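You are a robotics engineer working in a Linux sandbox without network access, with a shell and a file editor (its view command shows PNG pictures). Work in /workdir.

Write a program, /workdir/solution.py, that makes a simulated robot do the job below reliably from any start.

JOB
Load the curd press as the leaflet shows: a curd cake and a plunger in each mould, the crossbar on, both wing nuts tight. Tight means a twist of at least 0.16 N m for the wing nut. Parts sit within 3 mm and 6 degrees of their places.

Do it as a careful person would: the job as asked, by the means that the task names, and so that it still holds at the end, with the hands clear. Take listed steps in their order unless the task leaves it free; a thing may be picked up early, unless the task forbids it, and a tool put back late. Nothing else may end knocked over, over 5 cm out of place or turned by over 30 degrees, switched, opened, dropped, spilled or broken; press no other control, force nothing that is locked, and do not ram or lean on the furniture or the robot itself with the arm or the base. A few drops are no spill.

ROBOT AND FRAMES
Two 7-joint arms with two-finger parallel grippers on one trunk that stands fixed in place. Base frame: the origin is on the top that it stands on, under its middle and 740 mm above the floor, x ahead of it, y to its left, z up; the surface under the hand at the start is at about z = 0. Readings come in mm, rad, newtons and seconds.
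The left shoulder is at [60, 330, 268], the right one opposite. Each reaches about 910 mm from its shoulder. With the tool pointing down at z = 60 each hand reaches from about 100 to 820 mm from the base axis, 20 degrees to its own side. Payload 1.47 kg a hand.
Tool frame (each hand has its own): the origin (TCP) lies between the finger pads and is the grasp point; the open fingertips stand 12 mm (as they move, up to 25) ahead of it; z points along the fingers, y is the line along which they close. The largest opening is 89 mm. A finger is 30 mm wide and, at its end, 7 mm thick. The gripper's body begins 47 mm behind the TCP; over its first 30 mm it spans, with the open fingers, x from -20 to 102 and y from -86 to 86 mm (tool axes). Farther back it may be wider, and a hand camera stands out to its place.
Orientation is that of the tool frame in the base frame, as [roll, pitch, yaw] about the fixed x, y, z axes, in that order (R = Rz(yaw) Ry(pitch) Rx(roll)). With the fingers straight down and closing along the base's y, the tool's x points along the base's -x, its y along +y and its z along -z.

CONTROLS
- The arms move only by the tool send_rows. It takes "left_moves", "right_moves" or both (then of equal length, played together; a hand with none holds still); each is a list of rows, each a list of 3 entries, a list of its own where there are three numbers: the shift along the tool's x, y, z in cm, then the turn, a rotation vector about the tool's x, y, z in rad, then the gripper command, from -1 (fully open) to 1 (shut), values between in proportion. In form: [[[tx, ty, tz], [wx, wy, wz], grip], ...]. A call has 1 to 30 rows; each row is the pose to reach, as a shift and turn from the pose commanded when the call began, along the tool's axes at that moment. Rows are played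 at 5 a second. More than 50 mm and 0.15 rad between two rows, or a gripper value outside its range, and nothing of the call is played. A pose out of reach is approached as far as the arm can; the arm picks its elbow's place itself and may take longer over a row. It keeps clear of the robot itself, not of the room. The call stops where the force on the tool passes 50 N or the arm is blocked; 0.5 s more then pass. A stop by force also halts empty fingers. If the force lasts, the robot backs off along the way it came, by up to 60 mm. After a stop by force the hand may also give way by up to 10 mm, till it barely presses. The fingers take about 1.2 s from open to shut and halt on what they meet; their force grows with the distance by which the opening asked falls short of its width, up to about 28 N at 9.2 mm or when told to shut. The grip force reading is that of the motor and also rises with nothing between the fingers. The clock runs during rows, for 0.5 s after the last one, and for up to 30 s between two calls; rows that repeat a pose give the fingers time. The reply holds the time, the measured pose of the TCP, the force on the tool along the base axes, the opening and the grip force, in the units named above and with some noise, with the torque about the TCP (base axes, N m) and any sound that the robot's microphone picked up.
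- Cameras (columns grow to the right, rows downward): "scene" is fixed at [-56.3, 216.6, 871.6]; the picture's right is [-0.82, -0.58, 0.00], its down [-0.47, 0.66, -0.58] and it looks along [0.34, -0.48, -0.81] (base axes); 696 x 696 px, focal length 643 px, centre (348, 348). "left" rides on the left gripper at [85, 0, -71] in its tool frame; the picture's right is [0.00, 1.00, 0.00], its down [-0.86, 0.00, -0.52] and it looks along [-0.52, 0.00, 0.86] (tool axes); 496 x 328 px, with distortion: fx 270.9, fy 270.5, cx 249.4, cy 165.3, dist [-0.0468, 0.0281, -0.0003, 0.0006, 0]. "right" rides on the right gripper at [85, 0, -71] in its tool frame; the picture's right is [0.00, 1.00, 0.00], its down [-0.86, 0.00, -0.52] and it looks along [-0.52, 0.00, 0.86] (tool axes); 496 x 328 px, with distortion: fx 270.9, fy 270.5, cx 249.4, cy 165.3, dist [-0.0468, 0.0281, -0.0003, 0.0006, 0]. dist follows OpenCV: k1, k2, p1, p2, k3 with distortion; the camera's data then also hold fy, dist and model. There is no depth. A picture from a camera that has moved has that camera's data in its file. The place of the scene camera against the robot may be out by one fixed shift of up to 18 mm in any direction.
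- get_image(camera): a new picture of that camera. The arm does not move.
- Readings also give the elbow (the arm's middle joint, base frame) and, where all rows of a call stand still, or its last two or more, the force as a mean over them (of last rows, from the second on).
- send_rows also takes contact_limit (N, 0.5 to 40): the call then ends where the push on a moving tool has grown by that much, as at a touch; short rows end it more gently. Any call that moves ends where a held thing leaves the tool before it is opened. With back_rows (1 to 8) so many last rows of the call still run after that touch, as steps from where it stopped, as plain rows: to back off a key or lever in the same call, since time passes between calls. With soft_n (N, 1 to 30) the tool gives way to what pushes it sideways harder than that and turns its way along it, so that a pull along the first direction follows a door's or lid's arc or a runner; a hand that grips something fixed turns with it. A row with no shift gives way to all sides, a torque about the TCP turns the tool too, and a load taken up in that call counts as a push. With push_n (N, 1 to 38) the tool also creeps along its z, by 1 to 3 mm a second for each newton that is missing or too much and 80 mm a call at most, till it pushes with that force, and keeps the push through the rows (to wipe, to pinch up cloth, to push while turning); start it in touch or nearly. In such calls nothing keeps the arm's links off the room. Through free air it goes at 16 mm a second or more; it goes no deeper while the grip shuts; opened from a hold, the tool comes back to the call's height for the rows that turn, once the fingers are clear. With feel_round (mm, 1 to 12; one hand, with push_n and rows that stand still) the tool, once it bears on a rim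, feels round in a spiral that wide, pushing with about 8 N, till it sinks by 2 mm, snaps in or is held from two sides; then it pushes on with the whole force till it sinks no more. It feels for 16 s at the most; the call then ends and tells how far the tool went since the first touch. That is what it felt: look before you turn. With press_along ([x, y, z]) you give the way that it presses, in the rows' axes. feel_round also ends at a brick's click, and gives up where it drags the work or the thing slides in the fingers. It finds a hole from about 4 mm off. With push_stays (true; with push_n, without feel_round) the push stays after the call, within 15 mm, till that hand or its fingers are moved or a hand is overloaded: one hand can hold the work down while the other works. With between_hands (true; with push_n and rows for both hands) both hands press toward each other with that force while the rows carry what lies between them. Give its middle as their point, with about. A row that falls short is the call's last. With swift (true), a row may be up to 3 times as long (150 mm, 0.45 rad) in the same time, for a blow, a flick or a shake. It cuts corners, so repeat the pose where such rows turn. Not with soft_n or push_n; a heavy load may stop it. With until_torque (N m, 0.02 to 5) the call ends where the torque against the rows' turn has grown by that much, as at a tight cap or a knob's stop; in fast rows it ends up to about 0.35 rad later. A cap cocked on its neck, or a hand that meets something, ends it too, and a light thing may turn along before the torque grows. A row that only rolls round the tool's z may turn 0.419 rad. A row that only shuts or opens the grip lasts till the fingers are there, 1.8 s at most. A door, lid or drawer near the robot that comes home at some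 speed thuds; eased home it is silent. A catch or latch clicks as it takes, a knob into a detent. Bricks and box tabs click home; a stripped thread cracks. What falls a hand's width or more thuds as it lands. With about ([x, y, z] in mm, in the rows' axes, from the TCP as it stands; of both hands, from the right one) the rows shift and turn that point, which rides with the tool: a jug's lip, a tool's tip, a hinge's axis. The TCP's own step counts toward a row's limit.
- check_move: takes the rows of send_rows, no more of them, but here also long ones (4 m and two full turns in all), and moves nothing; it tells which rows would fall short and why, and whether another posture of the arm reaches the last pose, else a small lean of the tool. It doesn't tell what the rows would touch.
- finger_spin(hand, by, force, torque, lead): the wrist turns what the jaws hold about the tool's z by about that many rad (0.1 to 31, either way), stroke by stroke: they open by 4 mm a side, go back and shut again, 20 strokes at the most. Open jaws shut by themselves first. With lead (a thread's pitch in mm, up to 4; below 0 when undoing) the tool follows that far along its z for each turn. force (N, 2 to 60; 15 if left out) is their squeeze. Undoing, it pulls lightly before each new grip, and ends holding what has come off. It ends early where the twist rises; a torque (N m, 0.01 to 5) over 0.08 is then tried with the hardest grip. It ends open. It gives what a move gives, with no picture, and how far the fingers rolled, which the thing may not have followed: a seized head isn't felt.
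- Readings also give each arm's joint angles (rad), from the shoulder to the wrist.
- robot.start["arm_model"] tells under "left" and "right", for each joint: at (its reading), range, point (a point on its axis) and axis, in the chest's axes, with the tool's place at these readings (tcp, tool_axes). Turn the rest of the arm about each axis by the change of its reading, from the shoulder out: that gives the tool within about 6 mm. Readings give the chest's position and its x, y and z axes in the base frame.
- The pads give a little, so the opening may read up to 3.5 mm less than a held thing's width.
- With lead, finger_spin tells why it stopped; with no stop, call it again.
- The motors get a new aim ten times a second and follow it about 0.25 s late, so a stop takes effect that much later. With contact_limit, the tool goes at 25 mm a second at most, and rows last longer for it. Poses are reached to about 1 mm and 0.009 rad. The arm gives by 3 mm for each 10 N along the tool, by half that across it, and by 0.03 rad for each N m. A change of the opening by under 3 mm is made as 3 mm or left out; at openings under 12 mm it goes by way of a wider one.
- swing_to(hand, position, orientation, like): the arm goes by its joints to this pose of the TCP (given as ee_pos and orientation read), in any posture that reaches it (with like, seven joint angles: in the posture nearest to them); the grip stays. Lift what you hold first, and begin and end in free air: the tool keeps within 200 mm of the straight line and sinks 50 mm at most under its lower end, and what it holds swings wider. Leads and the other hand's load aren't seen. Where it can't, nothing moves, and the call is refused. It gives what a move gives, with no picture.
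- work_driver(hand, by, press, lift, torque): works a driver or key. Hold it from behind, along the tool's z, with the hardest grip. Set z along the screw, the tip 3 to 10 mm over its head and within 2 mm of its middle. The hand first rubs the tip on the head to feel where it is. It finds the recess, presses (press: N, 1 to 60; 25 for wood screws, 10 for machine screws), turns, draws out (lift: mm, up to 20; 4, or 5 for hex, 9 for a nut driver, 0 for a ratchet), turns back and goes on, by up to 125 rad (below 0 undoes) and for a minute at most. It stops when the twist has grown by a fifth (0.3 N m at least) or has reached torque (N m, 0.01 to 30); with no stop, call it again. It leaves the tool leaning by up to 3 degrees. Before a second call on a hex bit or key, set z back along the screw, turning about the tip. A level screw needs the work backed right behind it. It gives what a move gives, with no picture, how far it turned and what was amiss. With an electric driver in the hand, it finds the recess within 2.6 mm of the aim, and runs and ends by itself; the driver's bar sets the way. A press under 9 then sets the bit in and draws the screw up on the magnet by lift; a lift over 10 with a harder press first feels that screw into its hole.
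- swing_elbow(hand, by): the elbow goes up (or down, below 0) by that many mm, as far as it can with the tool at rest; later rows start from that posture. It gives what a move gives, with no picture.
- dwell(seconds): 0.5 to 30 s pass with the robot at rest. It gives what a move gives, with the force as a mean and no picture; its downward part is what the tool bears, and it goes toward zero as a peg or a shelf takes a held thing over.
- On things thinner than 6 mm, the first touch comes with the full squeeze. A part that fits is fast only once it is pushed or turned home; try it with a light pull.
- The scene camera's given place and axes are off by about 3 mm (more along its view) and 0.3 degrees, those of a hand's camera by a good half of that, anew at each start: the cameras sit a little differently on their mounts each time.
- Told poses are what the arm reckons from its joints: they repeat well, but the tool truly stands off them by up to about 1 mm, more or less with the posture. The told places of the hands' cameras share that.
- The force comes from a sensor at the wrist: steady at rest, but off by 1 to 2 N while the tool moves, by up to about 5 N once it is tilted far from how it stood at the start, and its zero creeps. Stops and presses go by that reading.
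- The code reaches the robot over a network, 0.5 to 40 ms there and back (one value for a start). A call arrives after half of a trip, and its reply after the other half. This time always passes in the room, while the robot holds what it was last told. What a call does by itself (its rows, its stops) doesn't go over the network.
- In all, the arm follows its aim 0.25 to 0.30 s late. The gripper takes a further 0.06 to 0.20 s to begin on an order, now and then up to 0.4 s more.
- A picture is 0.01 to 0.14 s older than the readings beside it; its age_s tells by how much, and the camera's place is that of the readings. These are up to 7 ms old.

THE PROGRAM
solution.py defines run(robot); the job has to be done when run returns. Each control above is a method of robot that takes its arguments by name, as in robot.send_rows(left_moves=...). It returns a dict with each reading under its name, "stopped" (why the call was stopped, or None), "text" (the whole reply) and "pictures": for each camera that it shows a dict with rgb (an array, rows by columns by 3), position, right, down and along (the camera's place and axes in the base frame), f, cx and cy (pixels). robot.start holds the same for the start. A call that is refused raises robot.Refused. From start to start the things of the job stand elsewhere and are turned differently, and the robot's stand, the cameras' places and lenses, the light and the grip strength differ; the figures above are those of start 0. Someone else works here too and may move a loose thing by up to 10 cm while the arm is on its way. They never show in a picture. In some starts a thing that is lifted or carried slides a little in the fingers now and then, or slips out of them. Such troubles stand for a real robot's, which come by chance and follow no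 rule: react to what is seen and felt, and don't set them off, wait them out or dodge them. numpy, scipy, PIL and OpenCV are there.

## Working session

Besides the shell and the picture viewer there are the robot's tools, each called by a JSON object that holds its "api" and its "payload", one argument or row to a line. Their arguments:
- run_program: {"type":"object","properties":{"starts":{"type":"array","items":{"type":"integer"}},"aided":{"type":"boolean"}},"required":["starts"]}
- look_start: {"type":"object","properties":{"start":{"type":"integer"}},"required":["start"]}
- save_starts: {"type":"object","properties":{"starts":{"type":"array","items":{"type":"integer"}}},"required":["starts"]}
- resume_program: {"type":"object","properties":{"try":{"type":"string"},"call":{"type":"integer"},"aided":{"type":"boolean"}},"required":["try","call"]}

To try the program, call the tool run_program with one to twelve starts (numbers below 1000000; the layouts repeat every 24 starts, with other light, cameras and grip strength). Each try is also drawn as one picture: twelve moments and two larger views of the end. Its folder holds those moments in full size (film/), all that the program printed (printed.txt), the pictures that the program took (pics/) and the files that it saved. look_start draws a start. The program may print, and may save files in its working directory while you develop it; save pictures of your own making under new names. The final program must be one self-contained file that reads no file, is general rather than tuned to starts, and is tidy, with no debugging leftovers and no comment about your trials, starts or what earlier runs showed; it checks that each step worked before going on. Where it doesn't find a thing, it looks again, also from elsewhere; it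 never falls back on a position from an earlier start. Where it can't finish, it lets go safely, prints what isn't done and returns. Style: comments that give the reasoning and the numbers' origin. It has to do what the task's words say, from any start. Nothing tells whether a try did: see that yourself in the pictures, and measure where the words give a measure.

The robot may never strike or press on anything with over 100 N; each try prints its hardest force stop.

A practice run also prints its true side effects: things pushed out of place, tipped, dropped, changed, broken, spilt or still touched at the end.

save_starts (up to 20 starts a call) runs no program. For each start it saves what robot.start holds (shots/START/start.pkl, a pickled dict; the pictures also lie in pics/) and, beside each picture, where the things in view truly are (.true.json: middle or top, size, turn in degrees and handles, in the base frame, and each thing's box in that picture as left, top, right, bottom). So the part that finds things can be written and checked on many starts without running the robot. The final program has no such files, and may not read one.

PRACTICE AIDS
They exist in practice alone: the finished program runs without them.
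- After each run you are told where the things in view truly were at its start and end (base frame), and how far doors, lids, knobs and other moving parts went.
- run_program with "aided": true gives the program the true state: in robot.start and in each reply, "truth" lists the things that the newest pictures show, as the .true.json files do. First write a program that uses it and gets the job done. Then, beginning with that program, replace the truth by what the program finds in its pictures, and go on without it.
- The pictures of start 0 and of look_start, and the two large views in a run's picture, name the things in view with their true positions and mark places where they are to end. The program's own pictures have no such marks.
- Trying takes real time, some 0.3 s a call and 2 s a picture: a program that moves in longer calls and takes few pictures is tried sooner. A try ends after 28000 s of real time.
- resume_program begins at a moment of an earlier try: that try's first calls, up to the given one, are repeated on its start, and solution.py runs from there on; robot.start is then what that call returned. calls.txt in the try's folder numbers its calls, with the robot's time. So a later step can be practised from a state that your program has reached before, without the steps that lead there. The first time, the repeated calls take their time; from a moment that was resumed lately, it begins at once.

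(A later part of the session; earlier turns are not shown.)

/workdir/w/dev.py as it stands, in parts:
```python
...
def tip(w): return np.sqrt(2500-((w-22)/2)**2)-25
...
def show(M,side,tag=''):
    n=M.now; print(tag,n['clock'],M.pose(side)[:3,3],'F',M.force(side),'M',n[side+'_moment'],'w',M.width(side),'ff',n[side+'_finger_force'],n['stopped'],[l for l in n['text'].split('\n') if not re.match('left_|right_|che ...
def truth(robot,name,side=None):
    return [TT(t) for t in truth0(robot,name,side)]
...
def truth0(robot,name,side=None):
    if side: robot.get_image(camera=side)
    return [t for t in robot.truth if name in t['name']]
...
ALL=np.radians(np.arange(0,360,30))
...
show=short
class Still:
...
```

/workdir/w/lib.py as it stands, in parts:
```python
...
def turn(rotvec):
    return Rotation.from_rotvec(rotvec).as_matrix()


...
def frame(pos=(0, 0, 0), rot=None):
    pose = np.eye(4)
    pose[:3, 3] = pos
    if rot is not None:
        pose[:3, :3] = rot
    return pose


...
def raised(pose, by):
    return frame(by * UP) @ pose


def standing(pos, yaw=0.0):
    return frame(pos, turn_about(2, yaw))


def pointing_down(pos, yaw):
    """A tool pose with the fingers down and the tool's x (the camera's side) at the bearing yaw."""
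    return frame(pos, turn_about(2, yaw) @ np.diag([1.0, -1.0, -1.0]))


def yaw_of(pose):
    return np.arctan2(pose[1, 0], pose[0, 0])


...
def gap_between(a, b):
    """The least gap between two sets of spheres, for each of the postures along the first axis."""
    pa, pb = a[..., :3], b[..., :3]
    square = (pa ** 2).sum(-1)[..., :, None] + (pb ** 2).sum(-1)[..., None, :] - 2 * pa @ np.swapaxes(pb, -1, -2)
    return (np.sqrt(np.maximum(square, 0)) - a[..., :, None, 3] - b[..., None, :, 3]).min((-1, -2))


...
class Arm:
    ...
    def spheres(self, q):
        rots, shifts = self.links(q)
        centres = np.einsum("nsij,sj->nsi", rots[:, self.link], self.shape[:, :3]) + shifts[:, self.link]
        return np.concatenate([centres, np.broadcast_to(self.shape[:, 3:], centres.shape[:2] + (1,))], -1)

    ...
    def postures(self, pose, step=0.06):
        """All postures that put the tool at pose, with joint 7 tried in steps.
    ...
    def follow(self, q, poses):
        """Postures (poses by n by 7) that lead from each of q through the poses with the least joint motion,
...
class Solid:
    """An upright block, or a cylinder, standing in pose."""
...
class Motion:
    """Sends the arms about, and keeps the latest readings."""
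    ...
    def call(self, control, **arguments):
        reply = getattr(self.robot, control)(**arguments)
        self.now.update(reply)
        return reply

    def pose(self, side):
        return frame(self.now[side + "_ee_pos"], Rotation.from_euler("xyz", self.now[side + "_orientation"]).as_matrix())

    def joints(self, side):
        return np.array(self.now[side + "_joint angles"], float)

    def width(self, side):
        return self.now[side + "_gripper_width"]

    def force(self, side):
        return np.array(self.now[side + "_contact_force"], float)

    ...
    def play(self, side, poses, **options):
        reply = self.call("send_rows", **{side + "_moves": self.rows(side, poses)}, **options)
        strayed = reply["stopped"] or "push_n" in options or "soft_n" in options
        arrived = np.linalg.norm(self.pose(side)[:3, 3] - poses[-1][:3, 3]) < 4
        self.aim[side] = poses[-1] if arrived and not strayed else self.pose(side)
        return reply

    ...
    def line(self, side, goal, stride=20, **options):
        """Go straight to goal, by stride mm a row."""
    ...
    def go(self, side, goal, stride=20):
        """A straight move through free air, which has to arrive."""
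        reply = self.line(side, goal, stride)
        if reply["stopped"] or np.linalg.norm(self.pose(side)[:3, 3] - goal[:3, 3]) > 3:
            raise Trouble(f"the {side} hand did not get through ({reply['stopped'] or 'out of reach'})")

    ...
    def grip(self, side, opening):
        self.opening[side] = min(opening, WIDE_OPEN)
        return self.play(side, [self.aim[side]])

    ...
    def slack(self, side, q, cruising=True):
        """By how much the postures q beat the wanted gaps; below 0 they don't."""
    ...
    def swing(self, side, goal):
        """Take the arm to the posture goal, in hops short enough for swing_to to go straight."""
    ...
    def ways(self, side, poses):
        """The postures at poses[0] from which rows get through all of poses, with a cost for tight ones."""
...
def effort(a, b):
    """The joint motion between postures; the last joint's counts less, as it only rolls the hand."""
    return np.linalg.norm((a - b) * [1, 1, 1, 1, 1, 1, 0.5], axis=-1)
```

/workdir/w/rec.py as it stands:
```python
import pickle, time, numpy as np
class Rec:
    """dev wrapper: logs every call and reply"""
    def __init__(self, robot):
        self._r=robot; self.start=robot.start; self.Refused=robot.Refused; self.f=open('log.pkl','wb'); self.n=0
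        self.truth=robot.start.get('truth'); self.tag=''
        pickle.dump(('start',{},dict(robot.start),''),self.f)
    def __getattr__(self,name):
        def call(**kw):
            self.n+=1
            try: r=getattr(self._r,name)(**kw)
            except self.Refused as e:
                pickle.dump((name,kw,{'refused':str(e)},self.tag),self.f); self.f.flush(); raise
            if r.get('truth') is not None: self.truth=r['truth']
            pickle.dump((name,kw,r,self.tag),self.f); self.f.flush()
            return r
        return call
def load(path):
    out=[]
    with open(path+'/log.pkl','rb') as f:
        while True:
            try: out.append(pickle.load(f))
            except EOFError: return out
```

View /workdir/w/a.png

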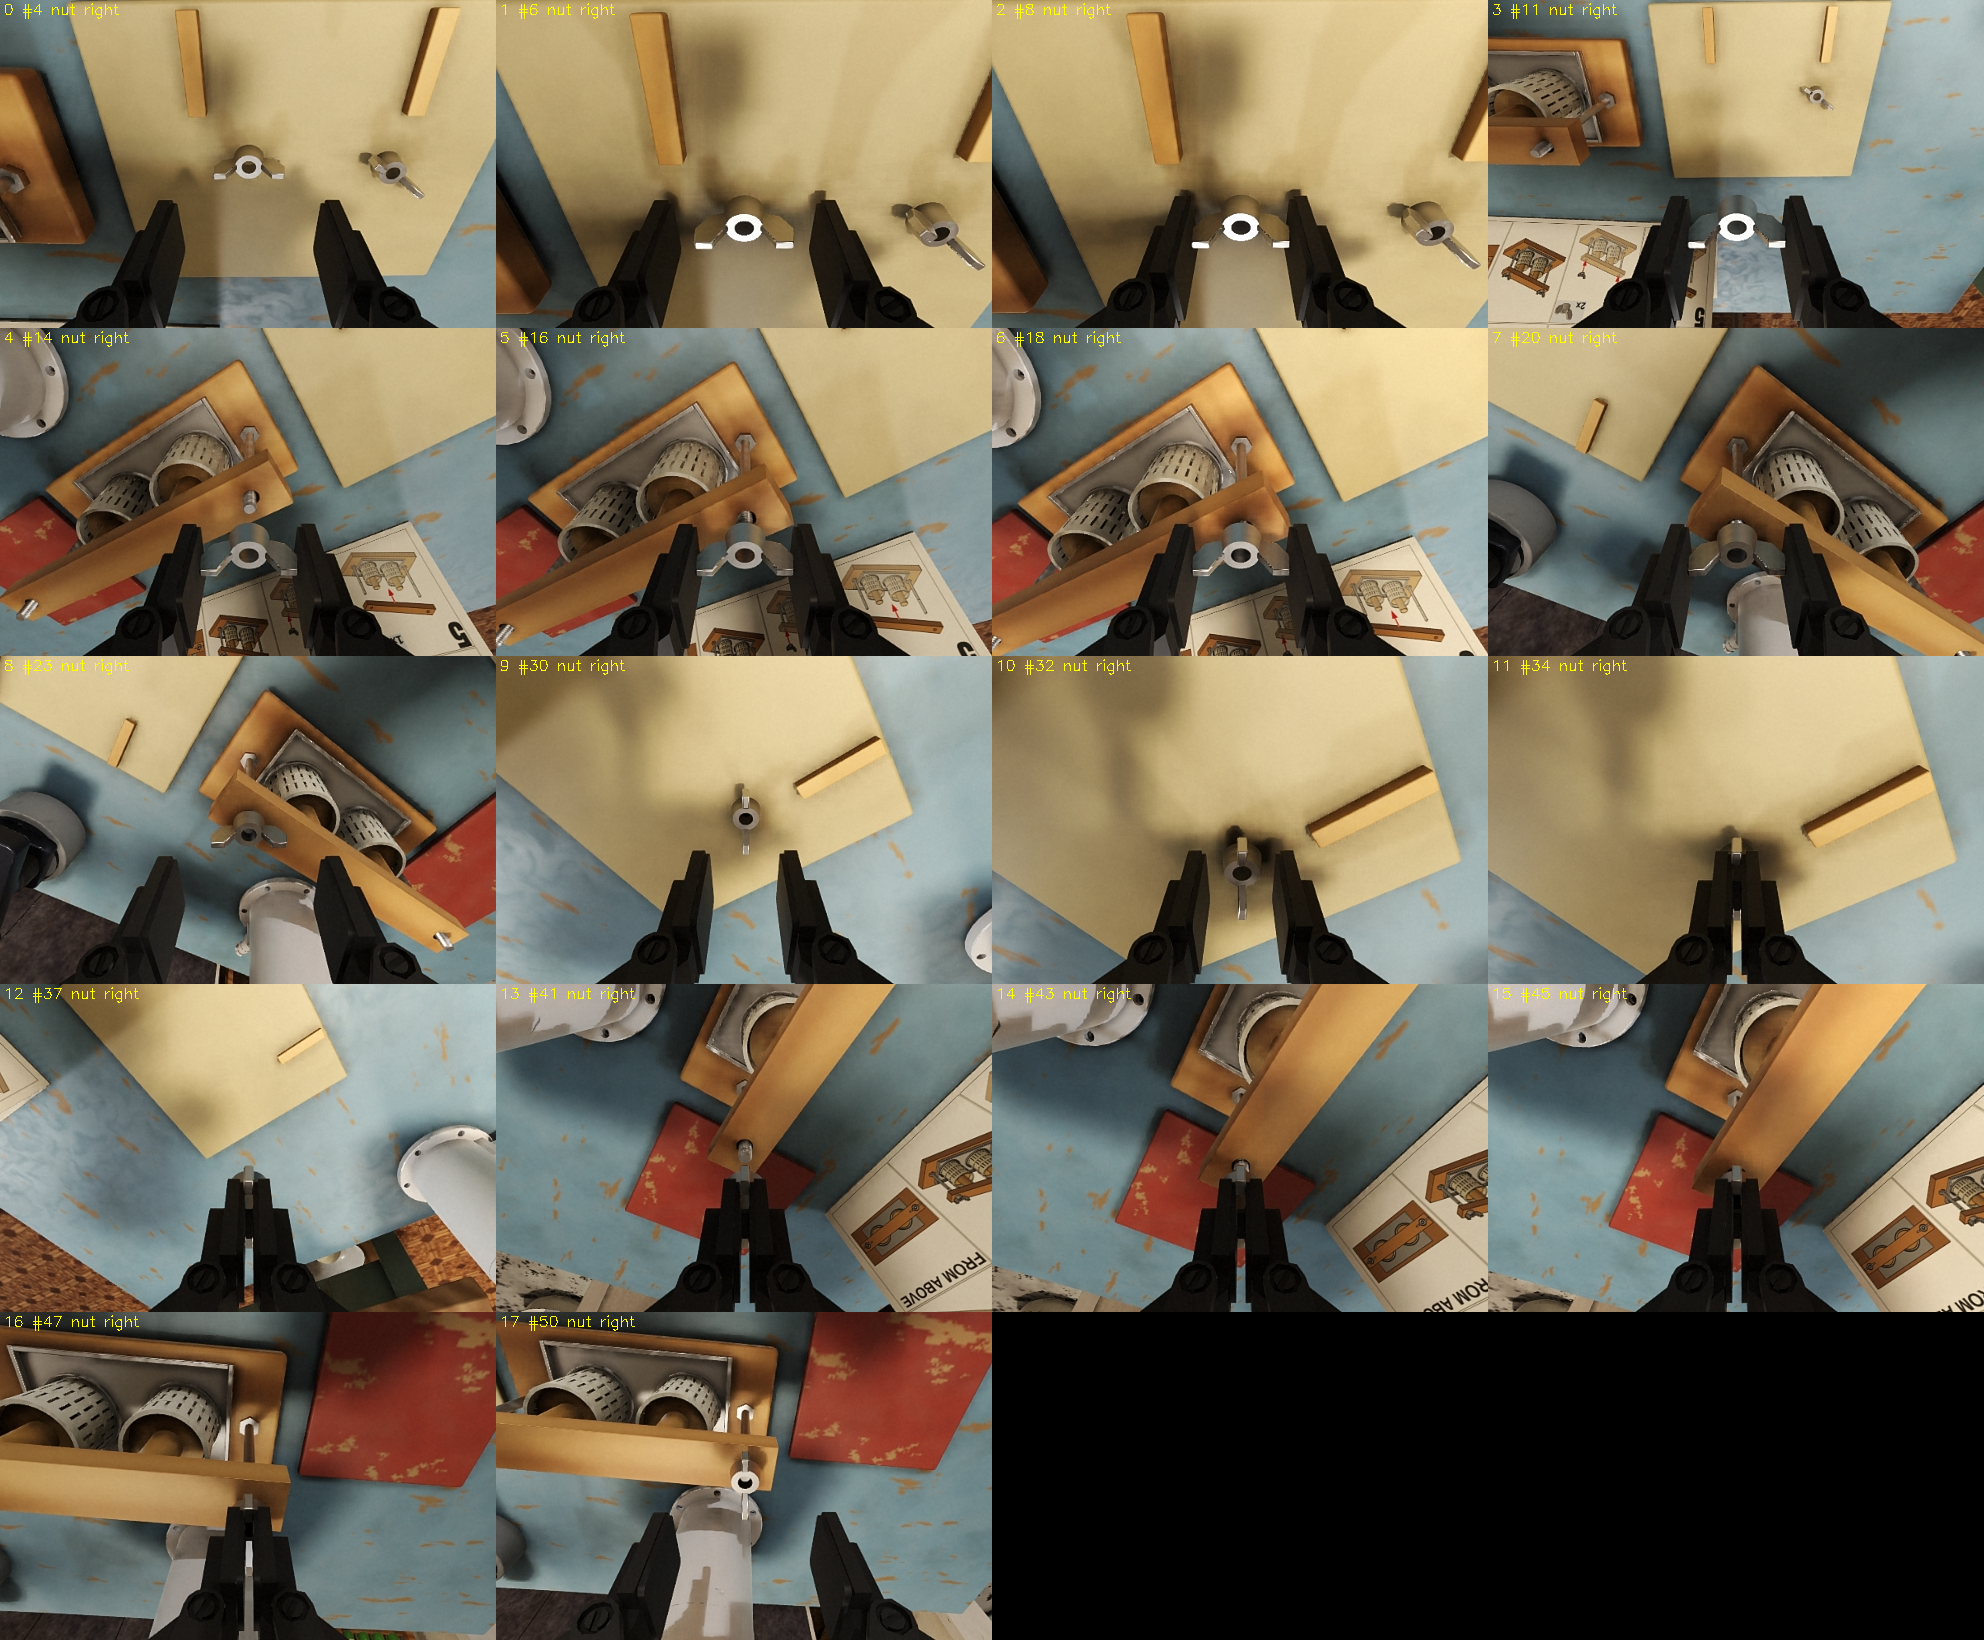

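```bash
cd /workdir; cat > solution.py <<'E'
import sys; sys.path.insert(0,'/workdir/w')
from dev import *
def roll(p,a): return p@frame(rot=turn([0,0,a]))
def run(robot):
    robot=Rec(robot); M=Motion(robot); side='right'; robot.tag='nut'
    M.tall=[Solid(standing((516,-255,0),np.radians(-92)),210,96,0,265)]
    M.opening[side]=60
    key="right joints allow a turn about the tool's z of"
    # far nut, own strokes
    yw=np.radians(5)+np.pi/2; z=145.3+6+tip(42)
    a0=M.aim[side]
    best=None
    for y0 in (yw,yw+np.pi):
        p=pointing_down((225,-355,z),y0)
        q,c=M.ways(side,[raised(p,70),raised(p,35)]+[roll(p,a) for a in np.linspace(0,np.pi,9)])
        print(y0,len(q))
        if len(q):
            c=c+effort(q,M.joints(side)); i=c.argmin()
            if best is None or c[i]<best[0]: best=(c[i],q[i],p)
    if best is None:
        for y0 in ALL:
            p=pointing_down((225,-355,z),y0); print(y0,[len(M.ways(side,[raised(p,70),raised(p,35)]+[roll(p,a) for a in np.linspace(0,s,9)])[0]) for s in (0.1,1,2,3.14)])
        return
    M.swing(side,best[1]); p=best[2]; M.go(side,p,8); print(M.now[key],M.joints(side))
    for k in range(22):
        M.grip(side,0); w=M.width(side)
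        r=M.play(side,[raised(roll(p,a),-1.25*a/2/np.pi) for a in np.linspace(0,np.pi,11)[1:]],until_torque=0.12); show(M,side,f'stroke {k} {w}')
        if r['stopped']: break
        p=raised(p,-0.625); M.grip(side,54); M.play(side,[roll(p,a) for a in np.linspace(np.pi,0,9)[1:]])
        if k%4==3: print(truth(robot,'nut',side),truth(robot,'bar'))
    M.call('dwell',seconds=0.5); show(M,side,'rest');print(truth(robot,'nut',side),truth(robot,'bar'),truth(robot,'base'),robot.n)
    for k in range(6):
        M.play(side,[roll(M.aim[side],0.05*i) for i in (1,2,2,2)]); show(M,side,f'more {yaw_of(M.pose(side)):.3f}'); print(truth(robot,'nut',side),truth(robot,'bar'),truth(robot,'base'))
        if abs(M.now['right_moment'][2])>0.5: break
E
```

```text
(no output)
```

{"api": "resume_program", "payload": {
  "try": "020_start1",
  "call": 240,
  "aided": true
}}

```text
start 1: the program ran to its end; ended at 322 s after 0 calls; force stops 0; side effects: none; picture: runs/021_start1/film.png
truly, at the start (base frame, mm): curd press base middle [225.0, -255.0, 75.0], turned -90.0 degrees; slotted curd mould middle [218.0, -450.0, 41.0], turned 0.0 degrees; curd cake middle [332.0, -84.0, 31.0], turned 167.0 degrees; wooden plunger middle [218.0, -548.0, 36.0], turned 0.0 degrees; slotted curd mould middle [321.0, -429.0, 41.0], turned -97.0 degrees; curd cake middle [295.0, 68.0, 31.0], turned 48.0 degrees; wooden plunger middle [312.0, -548.0, 36.0], turned 0.0 degrees; press crossbar middle [157.0, 17.0, 27.0], turned -89.0 degrees; wing nut middle [221.0, 74.0, 21.0], turned -122.0 degrees; wing nut middle [218.0, -13.0, 21.0], turned -89.0 degrees; curd press leaflet middle [516.0, -255.0, 133.0], turned -92.0 degrees; cream dairy board middle [233.0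, 19.0, 9.0], turned -179.0 degrees; red painted board middle [265.0, -500.0, 5.0], turned 0.0 degrees
truly, at the end (base frame, mm): curd press base middle [225.0, -255.0, 75.0], turned -90.0 degrees; slotted curd mould middle [225.0, -298.0, 57.0], turned 120.0 degrees; wooden plunger middle [226.0, -298.0, 94.0], turned 60.0 degrees; slotted curd mould middle [224.0, -212.0, 57.0], turned -38.0 degrees; curd cake middle [222.0, -213.0, 47.0], turned 45.0 degrees; wooden plunger middle [225.0, -212.0, 94.0], turned 54.0 degrees; press crossbar middle [225.0, -254.0, 129.0], turned -90.0 degrees; wing nut middle [225.0, -355.0, 156.0], turned 5.0 degrees; wing nut middle [225.0, -155.0, 156.0], turned 126.0 degrees; red painted board middle [265.0, -500.0, 5.0], turned 0.0 degrees; noodle machine crank middle [324.0, 544.0, 187.0], turned to 0.0 degrees (shut 0.0, open 360.0); curd press leaflet middle [516.0, -255.0, 133.0], turned -92.0 degrees; noodle tray middle [310.0, 600.0, 113.0], turned 0.0 degrees
truly, parts that move: noodle machine crank turns from 0 (shut) to 360 (open) degrees: 0 at the start, 0 to 0 on the way, 0 at the end
1.658062789394613 0
4.799655442984406 0
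0.0 [23, 10, 4, 0]
0.5235987755982988 [16, 11, 4, 2]
1.0471975511965976 [17, 8, 3, 0]
1.5707963267948966 [21, 10, 5, 0]
2.0943951023931953 [18, 16, 5, 3]
2.6179938779914944 [0, 0, 0, 0]
3.141592653589793 [0, 0, 0, 0]
3.6651914291880923 [18, 0, 0, 0]
4.1887902047863905 [18, 0, 0, 0]
4.71238898038469 [18, 14, 0, 0]
5.235987755982989 [18, 12, 0, 0]
5.759586531581287 [18, 8, 6, 0]
```

```bash
cd /workdir; cut -c1-300 runs/021_start1/printed.txt | head -24
```

```text
1.658062789394613 0
4.799655442984406 0
0.0 [23, 10, 4, 0]
0.5235987755982988 [16, 11, 4, 2]
1.0471975511965976 [17, 8, 3, 0]
1.5707963267948966 [21, 10, 5, 0]
2.0943951023931953 [18, 16, 5, 3]
2.6179938779914944 [0, 0, 0, 0]
3.141592653589793 [0, 0, 0, 0]
3.6651914291880923 [18, 0, 0, 0]
4.1887902047863905 [18, 0, 0, 0]
4.71238898038469 [18, 14, 0, 0]
5.235987755982989 [18, 12, 0, 0]
5.759586531581287 [18, 8, 6, 0]
```

```bash
cd /workdir; python3 - <<'E'
t=open('solution.py').read()
a=t.index("    best=None"); b=t.index("    M.swing(side,best[1])")
t=t[:a]+'''    best=None; arm=M.arms[side]; e7=np.eye(7)[6]*arm.sense[6]
    for y0 in (yw,yw+np.pi):
        p=pointing_down((225,-355,z),y0)
        q,c=M.ways(side,[raised(p,70),raised(p,35),p])
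        for qi,ci in zip(q,c):
            low=arm.follow(qi,[raised(p,35),p])[0][-1,0]
            s=M.slack(side,low+np.linspace(0,np.pi,12)[:,None]*e7,False).min()
            if s>0 and (best is None or ci+effort(qi,M.joints(side))<best[0]): best=(ci+effort(qi,M.joints(side)),qi,p,s)
    print(best)
'''+t[b:]
open('solution.py','w').write(t)
E
```

```text
(no output)
```

{"api": "resume_program", "payload": {
  "try": "020_start1",
  "call": 240,
  "aided": true
}}

```text
start 1: the program crashed; ended at 322 s after 0 calls; force stops 0; side effects: none; picture: runs/022_start1/film.png
truly, at the start (base frame, mm): curd press base middle [225.0, -255.0, 75.0], turned -90.0 degrees; slotted curd mould middle [218.0, -450.0, 41.0], turned 0.0 degrees; curd cake middle [332.0, -84.0, 31.0], turned 167.0 degrees; wooden plunger middle [218.0, -548.0, 36.0], turned 0.0 degrees; slotted curd mould middle [321.0, -429.0, 41.0], turned -97.0 degrees; curd cake middle [295.0, 68.0, 31.0], turned 48.0 degrees; wooden plunger middle [312.0, -548.0, 36.0], turned 0.0 degrees; press crossbar middle [157.0, 17.0, 27.0], turned -89.0 degrees; wing nut middle [221.0, 74.0, 21.0], turned -122.0 degrees; wing nut middle [218.0, -13.0, 21.0], turned -89.0 degrees; curd press leaflet middle [516.0, -255.0, 133.0], turned -92.0 degrees; cream dairy board middle [233.0, 19.0, 9.0], turned -179.0 degrees; red painted board middle [265.0, -500.0, 5.0], turned 0.0 degrees
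truly, at the end (base frame, mm): curd press base middle [225.0, -255.0, 75.0], turned -90.0 degrees; slotted curd mould middle [225.0, -298.0, 57.0], turned 120.0 degrees; wooden plunger middle [226.0, -298.0, 94.0], turned 60.0 degrees; slotted curd mould middle [224.0, -212.0, 57.0], turned -38.0 degrees; curd cake middle [222.0, -213.0, 47.0], turned 45.0 degrees; wooden plunger middle [225.0, -212.0, 94.0], turned 54.0 degrees; press crossbar middle [225.0, -254.0, 129.0], turned -90.0 degrees; wing nut middle [225.0, -355.0, 156.0], turned 5.0 degrees; wing nut middle [225.0, -155.0, 156.0], turned 126.0 degrees; red painted board middle [265.0, -500.0, 5.0], turned 0.0 degrees; noodle machine crank middle [324.0, 544.0, 187.0], turned to 0.0 degrees (shut 0.0, open 360.0); curd press leaflet middle [516.0, -255.0, 133.0], turned -92.0 degrees; noodle tray middle [310.0, 600.0, 113.0], turned 0.0 degrees
truly, parts that move: noodle machine crank turns from 0 (shut) to 360 (open) degrees: 0 at the start, 0 to 0 on the way, 0 at the end
None
Traceback (most recent call last):
  File "solution.py", line 21, in run
    M.swing(side,best[1]); p=best[2]; M.go(side,p,8); print(M.now[key],M.joints(side))
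                 ~~~~^^^
TypeError: 'NoneType' object is not subscriptable
```

```bash
cd /workdir; cut -c1-200 runs/022_start1/printed.txt | head -24
```

```text
None
Traceback (most recent call last):
  File "solution.py", line 21, in run
    M.swing(side,best[1]); p=best[2]; M.go(side,p,8); print(M.now[key],M.joints(side))
                 ~~~~^^^
TypeError: 'NoneType' object is not subscriptable
```

```bash
cd /workdir; python3 - <<'E'
import sys; sys.path.insert(0,'/workdir/w')
from dev import *
M=Motion(Still('runs/020_start1')); side='right'; arm=M.arms[side]
M.tall=[Solid(standing((516,-255,0),np.radians(-92)),210,96,0,265)]
print(M.joints(side),M.now["right joints allow a turn about the tool's z of"],yaw_of(M.pose(side)))
p=pointing_down((225,-355,175),np.radians(95)); e7=np.eye(7)[6]
q=arm.postures(p,.3)
for qi in q[M.slack(side,q,False)>0]:
    Q=qi+np.linspace(0,np.pi,9)[:,None]*e7; S=arm.spheres(Q); link=arm.link
    print(qi,M.slack(side,Q,False).round(),gap_between(S[:,link==7],S[:,link==3]).min().round(),[gap_between(S[:,link==7],S[:,link==k]).min().round() for k in (0,1,2)])
E
```

```text
[ 1.42  1.06 -2.47  2.54 -2.57 -1.56  1.68] [1.396, -5.76] 0.09599999999999999
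[ 1.59  0.93 -2.34  2.72 -2.49 -1.24  0.25] [   8.    6.   20.   36.   27.   26.   33.   10. -186.] 161.0 [np.float64(56.0), np.float64(26.0), np.float64(100.0)]
[ 1.88  0.71 -2.46  2.68 -2.66 -1.1   0.55] [   9.    6.   20.   37.   28.   26.   33. -140. -336.] 179.0 [np.float64(56.0), np.float64(26.0), np.float64(104.0)]
[ 2.24  0.56 -2.64  2.65 -2.84 -1.01  0.85] [  11.    8.   21.   39.   30.   28.  -94. -290. -486.] 188.0 [np.float64(56.0), np.float64(28.0), np.float64(91.0)]
[ 0.5  -0.53 -0.44  2.65  2.88 -1.    1.75] [  10.    9.   25.   38. -151. -347. -544. -740. -936.] 190.0 [np.float64(56.0), np.float64(29.0), np.float64(88.0)]
[ 0.88 -0.67 -0.65  2.67  2.7  -1.07  2.05] [    8.     7.    23.  -105.  -301.  -497.  -694.  -890. -1086.] 181.0 [np.float64(56.0), np.float64(27.0), np.float64(102.0)]
[ 1.18 -0.87 -0.78  2.71  2.53 -1.2   2.35] [    7.     6.   -58.  -255.  -451.  -647.  -844. -1040. -1236.] 167.0 [np.float64(56.0), np.float64(26.0), np.float64(104.0)]
[ 1.45 -1.13 -0.84  2.76  2.39 -1.4   2.65] [    7.   -12.  -208.  -405.  -601.  -797.  -994. -1190. -1386.] 145.0 [np.float64(56.0), np.float64(26.0), np.float64(81.0)]
```

```bash
cd /workdir; python3 - <<'E'
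t=open('solution.py').read()
t=t.replace("for y0 in (yw,yw+np.pi):","for y0 in (np.radians(125),):")
t=t.replace("p=best[2]; M.go(side,p,8);","p=best[2]; M.go(side,raised(roll(p,np.radians(30)),50)); M.go(side,roll(p,np.radians(30)),8);")
t=t.replace("for a in np.linspace(0,np.pi,11)[1:]],until","for a in np.linspace(0 if k else np.radians(30),np.pi,11)[1:]],until")
open('solution.py','w').write(t)
E
```

```text
(no output)
```

{"api": "resume_program", "payload": {
  "try": "020_start1",
  "call": 240,
  "aided": true
}}

```text
start 1: the program ran to its end; ended at 427 s after 66 calls; force stops 0; side effects: press nut1 is still touched; picture: runs/023_start1/film.png
truly, at the start (base frame, mm): curd press base middle [225.0, -255.0, 75.0], turned -90.0 degrees; slotted curd mould middle [218.0, -450.0, 41.0], turned 0.0 degrees; curd cake middle [332.0, -84.0, 31.0], turned 167.0 degrees; wooden plunger middle [218.0, -548.0, 36.0], turned 0.0 degrees; slotted curd mould middle [321.0, -429.0, 41.0], turned -97.0 degrees; curd cake middle [295.0, 68.0, 31.0], turned 48.0 degrees; wooden plunger middle [312.0, -548.0, 36.0], turned 0.0 degrees; press crossbar middle [157.0, 17.0, 27.0], turned -89.0 degrees; wing nut middle [221.0, 74.0, 21.0], turned -122.0 degrees; wing nut middle [218.0, -13.0, 21.0], turned -89.0 degrees; curd press leaflet middle [516.0, -255.0, 133.0], turned -92.0 degrees; cream dairy board middle [233.0, 19.0, 9.0], turned -179.0 degrees; red painted board middle [265.0, -500.0, 5.0], turned 0.0 degrees
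truly, at the end (base frame, mm): curd press base middle [225.0, -255.0, 75.0], turned -90.0 degrees; slotted curd mould middle [225.0, -298.0, 57.0], turned 120.0 degrees; curd cake middle [224.0, -301.0, 47.0], turned 138.0 degrees; wooden plunger middle [226.0, -298.0, 94.0], turned 60.0 degrees; slotted curd mould middle [224.0, -212.0, 57.0], turned -38.0 degrees; curd cake middle [222.0, -213.0, 47.0], turned 45.0 degrees; wooden plunger middle [225.0, -212.0, 94.0], turned 54.0 degrees; press crossbar middle [225.0, -254.0, 129.0], turned -90.0 degrees; wing nut middle [225.0, -355.0, 148.0], turned 127.0 degrees; wing nut middle [225.0, -155.0, 156.0], turned 126.0 degrees; red painted board middle [265.0, -500.0, 5.0], turned 0.0 degrees; curd press leaflet middle [516.0, -255.0, 133.0], turned -92.0 degrees; noodle machine crank middle [324.0, 544.0, 187.0], turned to 0.0 degrees (shut 0.0, open 360.0); cream dairy board middle [233.0, 19.0, 9.0], turned -179.0 degrees; noodle tray middle [310.0, 600.0, 113.0], turned 0.0 degrees
truly, parts that move: noodle machine crank turns from 0 (shut) to 360 (open) degrees: 0 at the start, 0 to 0 on the way, 0 at the end
7.3 [ 225.1 -354.7  170.2] F [ 0.  -0.1  0. ] M [0.01, -0.02, 0.05] w 41.9 ff 26.8 []
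[nut[225.0, -355.0, 151.0]y34.0t0z[140.0, 161.0]] [crossbar[225.0, -254.0, 129.0]y-90.0t0z[119.0, 138.0]]
stroke 8 41.9 394.8 [ 224.9 -354.8  169.9] F [-0.1 -0.2  0.6] M [0.04, -0.04, 0.05] w 41.9 ff 26.5 []
stroke 9 41.9 403.1 [ 225.  -354.5  169.3] F [-0.3 -0.3  0.1] M [0.01, -0.03, 0.05] w 41.9 ff 27.8 []
stroke 10 41.9 411.0 [ 225.  -354.9  168.3] F [-0.1 -0.2  0.1] M [0.06, -0.07, 0.02] w 41.9 ff 26.8 []
stroke 11 41.9 417.6 [ 225.  -355.   168.3] F [-0.6 -0.4  0.3] M [0.03, -0.11, -0.16] w 41.9 ff 27.3 ['stopped in row 6 (right hand): the torque grew by the amount asked; the commanded pose is now the measured one']
rest 418.6 [ 225.  -355.   168.3] F [-0.1  0.2  0.3] M [0.05, -0.07, -0.16] w 41.9 ff 27.6 []
[nut[225.0, -355.0, 148.0]y137.0t0z[138.0, 159.0]] [crossbar[225.0, -254.0, 129.0]y-90.0t0z[119.0, 138.0]] [base[225.0, -255.0, 75.0]y-90.0t0z[0.0, 150.0]] 54
more 0.716 420.0 [ 225.  -355.   168.2] F [-0.7 -0.9  0.1] M [0.08, -0.06, 0.23] w 41.9 ff 27.3 []
[nut[225.0, -355.0, 148.0]y132.0t0z[138.0, 159.0]] [crossbar[225.0, -254.0, 129.0]y-90.0t0z[119.0, 138.0]] [base[225.0, -255.0, 75.0]y-90.0t0z[0.0, 150.0]]
more 0.616 421.3 [ 225.  -355.   168.2] F [-0.4 -0.1  0.1] M [-0.04, -0.05, 0.27] w 41.9 ff 27.3 []
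[nut[225.0, -355.0, 148.0]y127.0t0z[138.0, 159.0]] [crossbar[225.0, -254.0, 129.0]y-90.0t0z[119.0, 138.0]] [base[225.0, -255.0, 75.0]y-90.0t0z[0.0, 150.0]]
more 0.515 422.7 [ 225.2 -354.9  168.2] F [-0.1 -0.3  0. ] M [0.04, -0.04, 0.22] w 41.9 ff 26.9 []
[nut[225.0, -355.0, 148.0]y127.0t0z[138.0, 159.0]] [crossbar[225.0, -254.0, 129.0]y-90.0t0z[119.0, 138.0]] [base[225.0, -255.0, 75.0]y-90.0t0z[0.0, 150.0]]
more 0.415 424.1 [ 225.2 -354.9  168.1] F [ 0.4 -0.2  0.2] M [0.01, 0.01, 0.13] w 41.6 ff 26.1 []
[nut[225.0, -355.0, 148.0]y127.0t0z[138.0, 159.0]] [crossbar[225.0, -254.0, 129.0]y-90.0t0z[119.0, 138.0]] [base[225.0, -255.0, 75.0]y-90.0t0z[0.0, 150.0]]
more 0.306 425.4 [ 225.4 -354.9  168.2] F [ 0.4 -0.4  0.3] M [0.13, -0.05, -0.01] w 40.8 ff 23.8 []
[nut[225.0, -355.0, 148.0]y127.0t0z[138.0, 159.0]] [crossbar[225.0, -254.0, 129.0]y-90.0t0z[119.0, 138.0]] [base[225.0, -255.0, 75.0]y-90.0t0z[0.0, 150.0]]
more 0.208 427.3 [ 225.2 -355.1  168.2] F [-0.7 -0.3  0.3] M [0.02, -0.06, -0.12] w 39.7 ff 26.6 []
[nut[225.0, -355.0, 148.0]y127.0t0z[138.0, 159.0]] [crossbar[225.0, -254.0, 129.0]y-90.0t0z[119.0, 138.0]] [base[225.0, -255.0, 75.0]y-90.0t0z[0.0, 150.0]]
```

```bash
cd /workdir; cut -c1-240 runs/023_start1/printed.txt | head -24
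```

```text
(np.float64(1.4146148077762266), array([ 1.68,  0.88, -2.49,  2.54, -2.64, -1.39, -0.15]), array([[  -0.57,    0.82,    0.  ,  225.  ],
       [   0.82,    0.57,    0.  , -355.  ],
       [   0.  ,    0.  ,   -1.  ,  175.29],
       [   0.  ,    0.  ,    0.  ,    1.  ]]), np.float64(4.789897351356018))
[3.316, -0.873] [ 1.53  0.98 -2.33  2.73 -2.46 -1.29  0.18]
stroke 0 41.6 333.6 [ 224.8 -355.   174.8] F [-0.2 -0.8  0. ] M [0.05, -0.01, 0.02] w 41.6 ff 27.3 []
stroke 1 41.6 341.6 [ 224.8 -354.6  173.8] F [-0.1 -0.1  0.1] M [0.07, -0.03, 0.03] w 41.6 ff 27.8 []
stroke 2 41.6 348.8 [ 225.  -354.8  173. ] F [-0.5 -0.1  0.2] M [0.05, -0.09, 0.02] w 41.6 ff 28.0 []
stroke 3 41.6 356.5 [ 225.2 -354.7  172.4] F [ 0.  -0.2  0. ] M [0.05, 0.0, 0.04] w 41.6 ff 27.3 []
[nut[225.0, -355.0, 153.0]y35.0t0z[143.0, 164.0]] [crossbar[225.0, -254.0, 129.0]y-90.0t0z[119.0, 138.0]]
stroke 4 41.9 364.4 [ 225.1 -354.7  171.9] F [-0.4 -0.4  0.6] M [-0.01, -0.02, 0.04] w 41.9 ff 27.1 []
stroke 5 41.9 371.8 [ 224.9 -354.6  171.4] F [-0.3 -0.2  0.4] M [0.01, -0.03, 0.05] w 41.9 ff 27.6 []
stroke 6 41.9 379.8 [ 225.3 -355.   170.6] F [ 0.  -0.5  0.2] M [0.04, -0.04, 0.06] w 41.9 ff 27.1 []
stroke 7 41.9 387.3 [ 225.1 -354.7  170.2] F [ 0.  -0.1  0. ] M [0.01, -0.02, 0.05] w 41.9 ff 26.8 []
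[nut[225.0, -355.0, 151.0]y34.0t0z[140.0, 161.0]] [crossbar[225.0, -254.0, 129.0]y-90.0t0z[119.0, 138.0]]
stroke 8 41.9 394.8 [ 224.9 -354.8  169.9] F [-0.1 -0.2  0.6] M [0.04, -0.04, 0.05] w 41.9 ff 26.5 []
stroke 9 41.9 403.1 [ 225.  -354.5  169.3] F [-0.3 -0.3  0.1] M [0.01, -0.03, 0.05] w 41.9 ff 27.8 []
stroke 10 41.9 411.0 [ 225.  -354.9  168.3] F [-0.1 -0.2  0.1] M [0.06, -0.07, 0.02] w 41.9 ff 26.8 []
stroke 11 41.9 417.6 [ 225.  -355.   168.3] F [-0.6 -0.4  0.3] M [0.03, -0.11, -0.16] w 41.9 ff 27.3 ['stopped in row 6 (right hand): the torque grew by the amount asked; the commanded pose is now the measured one']
rest 418.6 [ 225.  -355.   168.3] F [-0.1  0.2  0.3] M [0.05, -0.07, -0.16] w 41.9 ff 27.6 []
[nut[225.0, -355.0, 148.0]y137.0t0z[138.0, 159.0]] [crossbar[225.0, -254.0, 129.0]y-90.0t0z[119.0, 138.0]] [base[225.0, -255.0, 75.0]y-90.0t0z[0.0, 150.0]] 54
more 0.716 420.0 [ 225.  -355.   168.2] F [-0.7 -0.9  0.1] M [0.08, -0.06, 0.23] w 41.9 ff 27.3 []
[nut[225.0, -355.0, 148.0]y132.0t0z[138.0, 159.0]] [crossbar[225.0, -254.0, 129.0]y-90.0t0z[119.0, 138.0]] [base[225.0, -255.0, 75.0]y-90.0t0z[0.0, 150.0]]
more 0.616 421.3 [ 225.  -355.   168.2] F [-0.4 -0.1  0.1] M [-0.04, -0.05, 0.27] w 41.9 ff 27.3 []
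```

```bash
cd /workdir; cat > solution.py <<'E'
import sys; sys.path.insert(0,'/workdir/w')
from dev import *
def roll(p,a): return p@frame(rot=turn([0,0,a]))
def run(robot):
    robot=Rec(robot); M=Motion(robot); side='right'; robot.tag='nut'
    M.tall=[Solid(standing((516,-255,0),np.radians(-92)),210,96,0,265)]
    M.grip(side,54); M.go(side,raised(M.aim[side],70))
    def seat(xy,yw,z,span):
        best=None; arm=M.arms[side]; e7=np.eye(7)[6]*arm.sense[6]
        for y0 in (yw,yw+np.pi):
            p=pointing_down((*xy,z),y0)
            q,c=M.ways(side,[raised(p,70),raised(p,35),p])
            for qi,ci in zip(q,c):
                low=arm.follow(qi,[raised(p,35),p])[0][-1,0]
                s=M.slack(side,low+np.linspace(0,span,12)[:,None]*e7,False).min()
                if s>0 and (best is None or ci+effort(qi,M.joints(side))<best[0]): best=(ci+effort(qi,M.joints(side)),qi,p,s)
        M.swing(side,best[1]); p=best[2]; M.go(side,p,8); return p
    def creep(limit):
        for k in range(30):
            r=M.play(side,[roll(M.aim[side],0.06)]*4); print(f'{np.degrees(yaw_of(M.pose(side))):.1f}',M.now['right_moment'][2],M.width(side),'heard' in r['text'] and r['text'][r['text'].index('heard'):],[(t['yaw']) for t in truth(robot,'nut',side)+truth(robot,'base')] if k%2 else '')
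            if abs(M.now['right_moment'][2])>limit or 'heard' in r['text']: break
    p=seat((225,-155),np.radians(126),145.3+4+25,np.pi)
    for k in range(22):
        M.grip(side,0); w=M.width(side)
        r=M.play(side,[raised(roll(p,a),-1.25*a/2/np.pi) for a in np.linspace(0,np.pi,11)[1:]],until_torque=0.08)
        if k<2 or r['stopped']: show(M,side,f'stroke {k} {w}')
        if r['stopped']: break
        p=raised(p,-0.625); M.grip(side,52); M.play(side,[roll(p,a) for a in np.linspace(np.pi,0,9)[1:]])
    print(truth(robot,'nut',side),robot.n)
    creep(0.3)
    M.grip(side,54); M.go(side,raised(M.aim[side],75))
    p=seat((225,-355),np.radians(127),138+4+25,1.5); M.grip(side,0); creep(1.0)
    print(truth(robot,'nut',side),robot.n)
E
```

```text
(no output)
```

{"api": "resume_program", "payload": {
  "try": "023_start1",
  "call": 298,
  "aided": true
}}

```text
start 1: the program ran to its end; ended at 565 s after 84 calls; force stops 0; side effects: press nut1 is still touched; picture: runs/024_start1/film.png
truly, at the start (base frame, mm): curd press base middle [225.0, -255.0, 75.0], turned -90.0 degrees; slotted curd mould middle [218.0, -450.0, 41.0], turned 0.0 degrees; curd cake middle [332.0, -84.0, 31.0], turned 167.0 degrees; wooden plunger middle [218.0, -548.0, 36.0], turned 0.0 degrees; slotted curd mould middle [321.0, -429.0, 41.0], turned -97.0 degrees; curd cake middle [295.0, 68.0, 31.0], turned 48.0 degrees; wooden plunger middle [312.0, -548.0, 36.0], turned 0.0 degrees; press crossbar middle [157.0, 17.0, 27.0], turned -89.0 degrees; wing nut middle [221.0, 74.0, 21.0], turned -122.0 degrees; wing nut middle [218.0, -13.0, 21.0], turned -89.0 degrees; curd press leaflet middle [516.0, -255.0, 133.0], turned -92.0 degrees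; cream dairy board middle [233.0, 19.0, 9.0], turned -179.0 degrees; red painted board middle [265.0, -500.0, 5.0], turned 0.0 degrees
truly, at the end (base frame, mm): curd press base middle [225.0, -255.0, 75.0], turned -90.0 degrees; slotted curd mould middle [225.0, -298.0, 57.0], turned 120.0 degrees; wooden plunger middle [226.0, -298.0, 94.0], turned 60.0 degrees; slotted curd mould middle [224.0, -212.0, 57.0], turned -38.0 degrees; wooden plunger middle [225.0, -212.0, 94.0], turned 54.0 degrees; press crossbar middle [225.0, -254.0, 129.0], turned -90.0 degrees; wing nut middle [225.0, -355.0, 148.0], turned 120.0 degrees; wing nut middle [225.0, -155.0, 148.0], turned 126.0 degrees; red painted board middle [265.0, -500.0, 5.0], turned 0.0 degrees; curd press leaflet middle [516.0, -255.0, 133.0], turned -92.0 degrees; noodle machine crank middle [324.0, 544.0, 187.0], turned to 0.0 degrees (shut 0.0, open 360.0); cream dairy board middle [233.0, 19.0, 9.0], turned -179.0 degrees; noodle tray middle [310.0, 600.0, 113.0], turned 0.0 degrees
truly, parts that move: noodle machine crank turns from 0 (shut) to 360 (open) degrees: 0 at the start, 0 to 0 on the way, 0 at the end
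stroke 0 17.6 438.0 [ 224.6 -154.8  173.6] F [-0.1  0.2 -0.3] M [0.07, -0.09, 0.05] w 17.6 ff 27.8 []
stroke 1 17.6 447.2 [ 225.  -155.3  172.8] F [-0.9 -0.2  0.2] M [0.03, -0.07, 0.02] w 17.6 ff 27.7 []
stroke 11 16.3 532.9 [ 224.8 -155.3  166.8] F [-0.2 -0.5 -0.3] M [0.06, -0.05, -0.09] w 16.3 ff 27.3 ['stopped in row 10 (right hand): the torque grew by the amount asked; the commanded pose is now the measured one']
[nut[225.0, -155.0, 149.0]y148.0t0z[138.0, 159.0]] 53
123.9 0.14 16.3 False 
120.6 0.18 16.3 False [142.0, -90.0]
117.3 0.22 16.3 False 
113.8 0.23 16.3 False [135.0, -90.0]
110.5 0.28 16.3 False 
107.1 0.29 16.3 False [129.0, -90.0]
103.7 0.37 16.3 False 
123.9 0.08 17.6 False 
120.1 0.04 17.3 False [127.0, -90.0]
116.9 0.02 17.3 False 
113.1 0.01 16.8 False [127.0, -90.0]
109.7 -0.07 16.3 False 
106.5 0.07 16.3 False [127.0, -90.0]
103.7 0.29 16.0 False 
100.1 0.31 16.0 False [121.0, -90.0]
97.3 0.68 16.3 False 
94.9 1.13 17.9 False [120.0, -90.0]
[nut[225.0, -355.0, 148.0]y120.0t0z[138.0, 159.0]] 84
```

```bash
cd /workdir; cut -c1-240 runs/024_start1/printed.txt | head -14
```

```text
stroke 0 17.6 438.0 [ 224.6 -154.8  173.6] F [-0.1  0.2 -0.3] M [0.07, -0.09, 0.05] w 17.6 ff 27.8 []
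stroke 1 17.6 447.2 [ 225.  -155.3  172.8] F [-0.9 -0.2  0.2] M [0.03, -0.07, 0.02] w 17.6 ff 27.7 []
stroke 11 16.3 532.9 [ 224.8 -155.3  166.8] F [-0.2 -0.5 -0.3] M [0.06, -0.05, -0.09] w 16.3 ff 27.3 ['stopped in row 10 (right hand): the torque grew by the amount asked; the commanded pose is now the measured one']
[nut[225.0, -155.0, 149.0]y148.0t0z[138.0, 159.0]] 53
123.9 0.14 16.3 False 
120.6 0.18 16.3 False [142.0, -90.0]
117.3 0.22 16.3 False 
113.8 0.23 16.3 False [135.0, -90.0]
110.5 0.28 16.3 False 
107.1 0.29 16.3 False [129.0, -90.0]
103.7 0.37 16.3 False 
123.9 0.08 17.6 False 
120.1 0.04 17.3 False [127.0, -90.0]
116.9 0.02 17.3 False 
```

```bash
cd /workdir; cat > solution.py <<'E'
import sys; sys.path.insert(0,'/workdir/w')
from dev import *
def run(robot):
    robot=Rec(robot); M=Motion(robot); side='left'; robot.tag='cake'
    p0=M.pose(side); print(p0[:3,3],yaw_of(p0))
    def series(n=5):
        o=[]
        for k in range(n):
            r=M.play(side,[M.aim[side]]); o.append(f"{M.width(side)}/{M.now['left_finger_force']}/{M.force(side)[2]}{'!' if r['stopped'] else ''}")
        return ' '.join(o)
    robot.get_image(camera=side)
    for dz in (0,-10,5):
        for ask in (47.5,46,44):
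            M.grip(side,58); M.go(side,raised(p0,dz),5); M.opening[side]=ask
            s=series(); M.line(side,raised(p0,dz+8),2); s2=series(3); M.line(side,raised(p0,dz),2)
            print(dz,ask,s,'| up',s2,truth(robot,'cake',side)[0])
    M.grip(side,58); M.go(side,raised(p0,-8),5); robot.get_image(camera=side); M.opening[side]=0; print(series()); robot.get_image(camera=side); M.grip(side,70); robot.get_image(camera=side); M.go(side,raised(p0,60)); print(truth0(robot,'cake',side))
E
```

```text
(no output)
```

{"api": "resume_program", "payload": {
  "try": "012_start1",
  "call": 71,
  "aided": true
}}

```text
start 1: the program crashed; ended at 176 s after 94 calls; force stops 0; side effects: curd cake1 is still touched; picture: runs/025_start1/film.png
truly, at the start (base frame, mm): curd press base middle [225.0, -255.0, 75.0], turned -90.0 degrees; slotted curd mould middle [218.0, -450.0, 41.0], turned 0.0 degrees; curd cake middle [332.0, -84.0, 31.0], turned 167.0 degrees; wooden plunger middle [218.0, -548.0, 36.0], turned 0.0 degrees; slotted curd mould middle [321.0, -429.0, 41.0], turned -97.0 degrees; curd cake middle [295.0, 68.0, 31.0], turned 48.0 degrees; wooden plunger middle [312.0, -548.0, 36.0], turned 0.0 degrees; press crossbar middle [157.0, 17.0, 27.0], turned -89.0 degrees; wing nut middle [221.0, 74.0, 21.0], turned -122.0 degrees; wing nut middle [218.0, -13.0, 21.0], turned -89.0 degrees; curd press leaflet middle [516.0, -255.0, 133.0], turned -92.0 degrees; cream dairy board middle [233.0, 19.0, 9.0], turned -179.0 degrees; red painted board middle [265.0, -500.0, 5.0], turned 0.0 degrees
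truly, at the end (base frame, mm): curd press base middle [225.0, -255.0, 75.0], turned -90.0 degrees; slotted curd mould middle [225.0, -298.0, 57.0], turned 120.0 degrees; curd cake middle [334.0, -87.0, 31.0], turned 173.0 degrees; wooden plunger middle [218.0, -548.0, 36.0], turned 0.0 degrees; slotted curd mould middle [224.0, -212.0, 57.0], turned -36.0 degrees; curd cake middle [295.0, 67.0, 31.0], turned 48.0 degrees; wooden plunger middle [312.0, -548.0, 36.0], turned 0.0 degrees; press crossbar middle [157.0, 17.0, 27.0], turned -89.0 degrees; wing nut middle [221.0, 74.0, 21.0], turned -122.0 degrees; wing nut middle [218.0, -13.0, 21.0], turned -89.0 degrees; cream dairy board middle [233.0, 19.0, 9.0], turned -179.0 degrees; curd press leaflet middle [516.0, -255.0, 133.0], turned -92.0 degrees; red painted board middle [265.0, -500.0, 5.0], turned 0.0 degrees
[331.9 -84.6  59.5] -2.618
0 47.5 47.7/1.0/0.9 47.7/1.8/0.7 47.7/1.2/0.8 47.7/1.2/0.7 47.7/1.8/0.9 | up 47.7/1.4/-0.8 47.7/1.0/-0.9 47.7/1.3/-0.9 cake[332.0, -85.0, 31.0]y167.0t0z[10.0, 52.0]
0 46 46.4/4.5/1.0! 46.4/1.7/-0.9! 46.4/1.3/-0.3 46.4/2.0/-0.1 46.4/1.3/0.1 | up 46.4/1.7/-0.9 46.4/1.3/-0.9 46.4/2.0/-1.0 cake[332.0, -84.0, 32.0]y167.0t0z[11.0, 53.0]
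0 44 44.5/2.7/0.8 44.5/3.4/1.0 44.8/3.3/1.0 44.5/3.1/0.9 44.8/2.8/1.1 | up 44.5/3.0/-0.9 44.5/2.7/-0.9 44.5/2.5/-0.8 cake[332.0, -85.0, 31.0]y168.0t0z[10.0, 52.0]
-10 47.5 46.7/2.6/0.6 46.7/1.2/0.8 46.7/1.7/1.0 46.7/1.2/0.9 46.7/1.7/0.9 | up 46.4/1.4/-1.1 46.4/1.9/-1.1 46.4/1.6/-1.0 cake[332.0, -85.0, 31.0]y168.0t0z[10.0, 52.0]
-10 46 46.4/1.0/-0.2! 46.4/1.7/-0.2 46.4/1.1/-0.5 46.4/1.7/-0.5 46.4/1.7/-0.6 | up 46.4/1.6/-1.0 46.4/1.6/-1.0 46.4/1.0/-0.9 cake[333.0, -84.0, 31.0]y168.0t0z[10.0, 52.0]
-10 44 44.5/3.9/1.7 44.5/3.3/1.7 44.5/3.2/1.9 44.5/3.3/1.9 44.5/3.6/2.0 | up 44.5/2.4/-1.1 44.5/3.0/-1.0 44.5/2.9/-1.2 cake[333.0, -85.0, 31.0]y168.0t0z[10.0, 52.0]
5 47.5 46.4/7.9/0.4 47.7/1.5/-0.2! 47.7/1.0/-0.3 47.7/0.9/-0.5 47.7/0.3/-0.2 | up 47.2/0.2/0.3 47.2/0.4/0.3 47.2/0.2/0.3 cake[333.0, -85.0, 28.0]y171.0t1z[7.0, 50.0]
Traceback (most recent call last):
  File "solution.py", line 14, in run
    M.grip(side,58); M.go(side,raised(p0,dz),5); M.opening[side]=ask
                     ~~~~^^^^^^^^^^^^^^^^^^^^^^
  File "/workdir/w/lib.py", line 344, in go
    raise Trouble(f"the {side} hand did not get through ({reply['stopped'] or 'out of reach'})")
lib.Trouble: the left hand did not get through (out of reach)
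```

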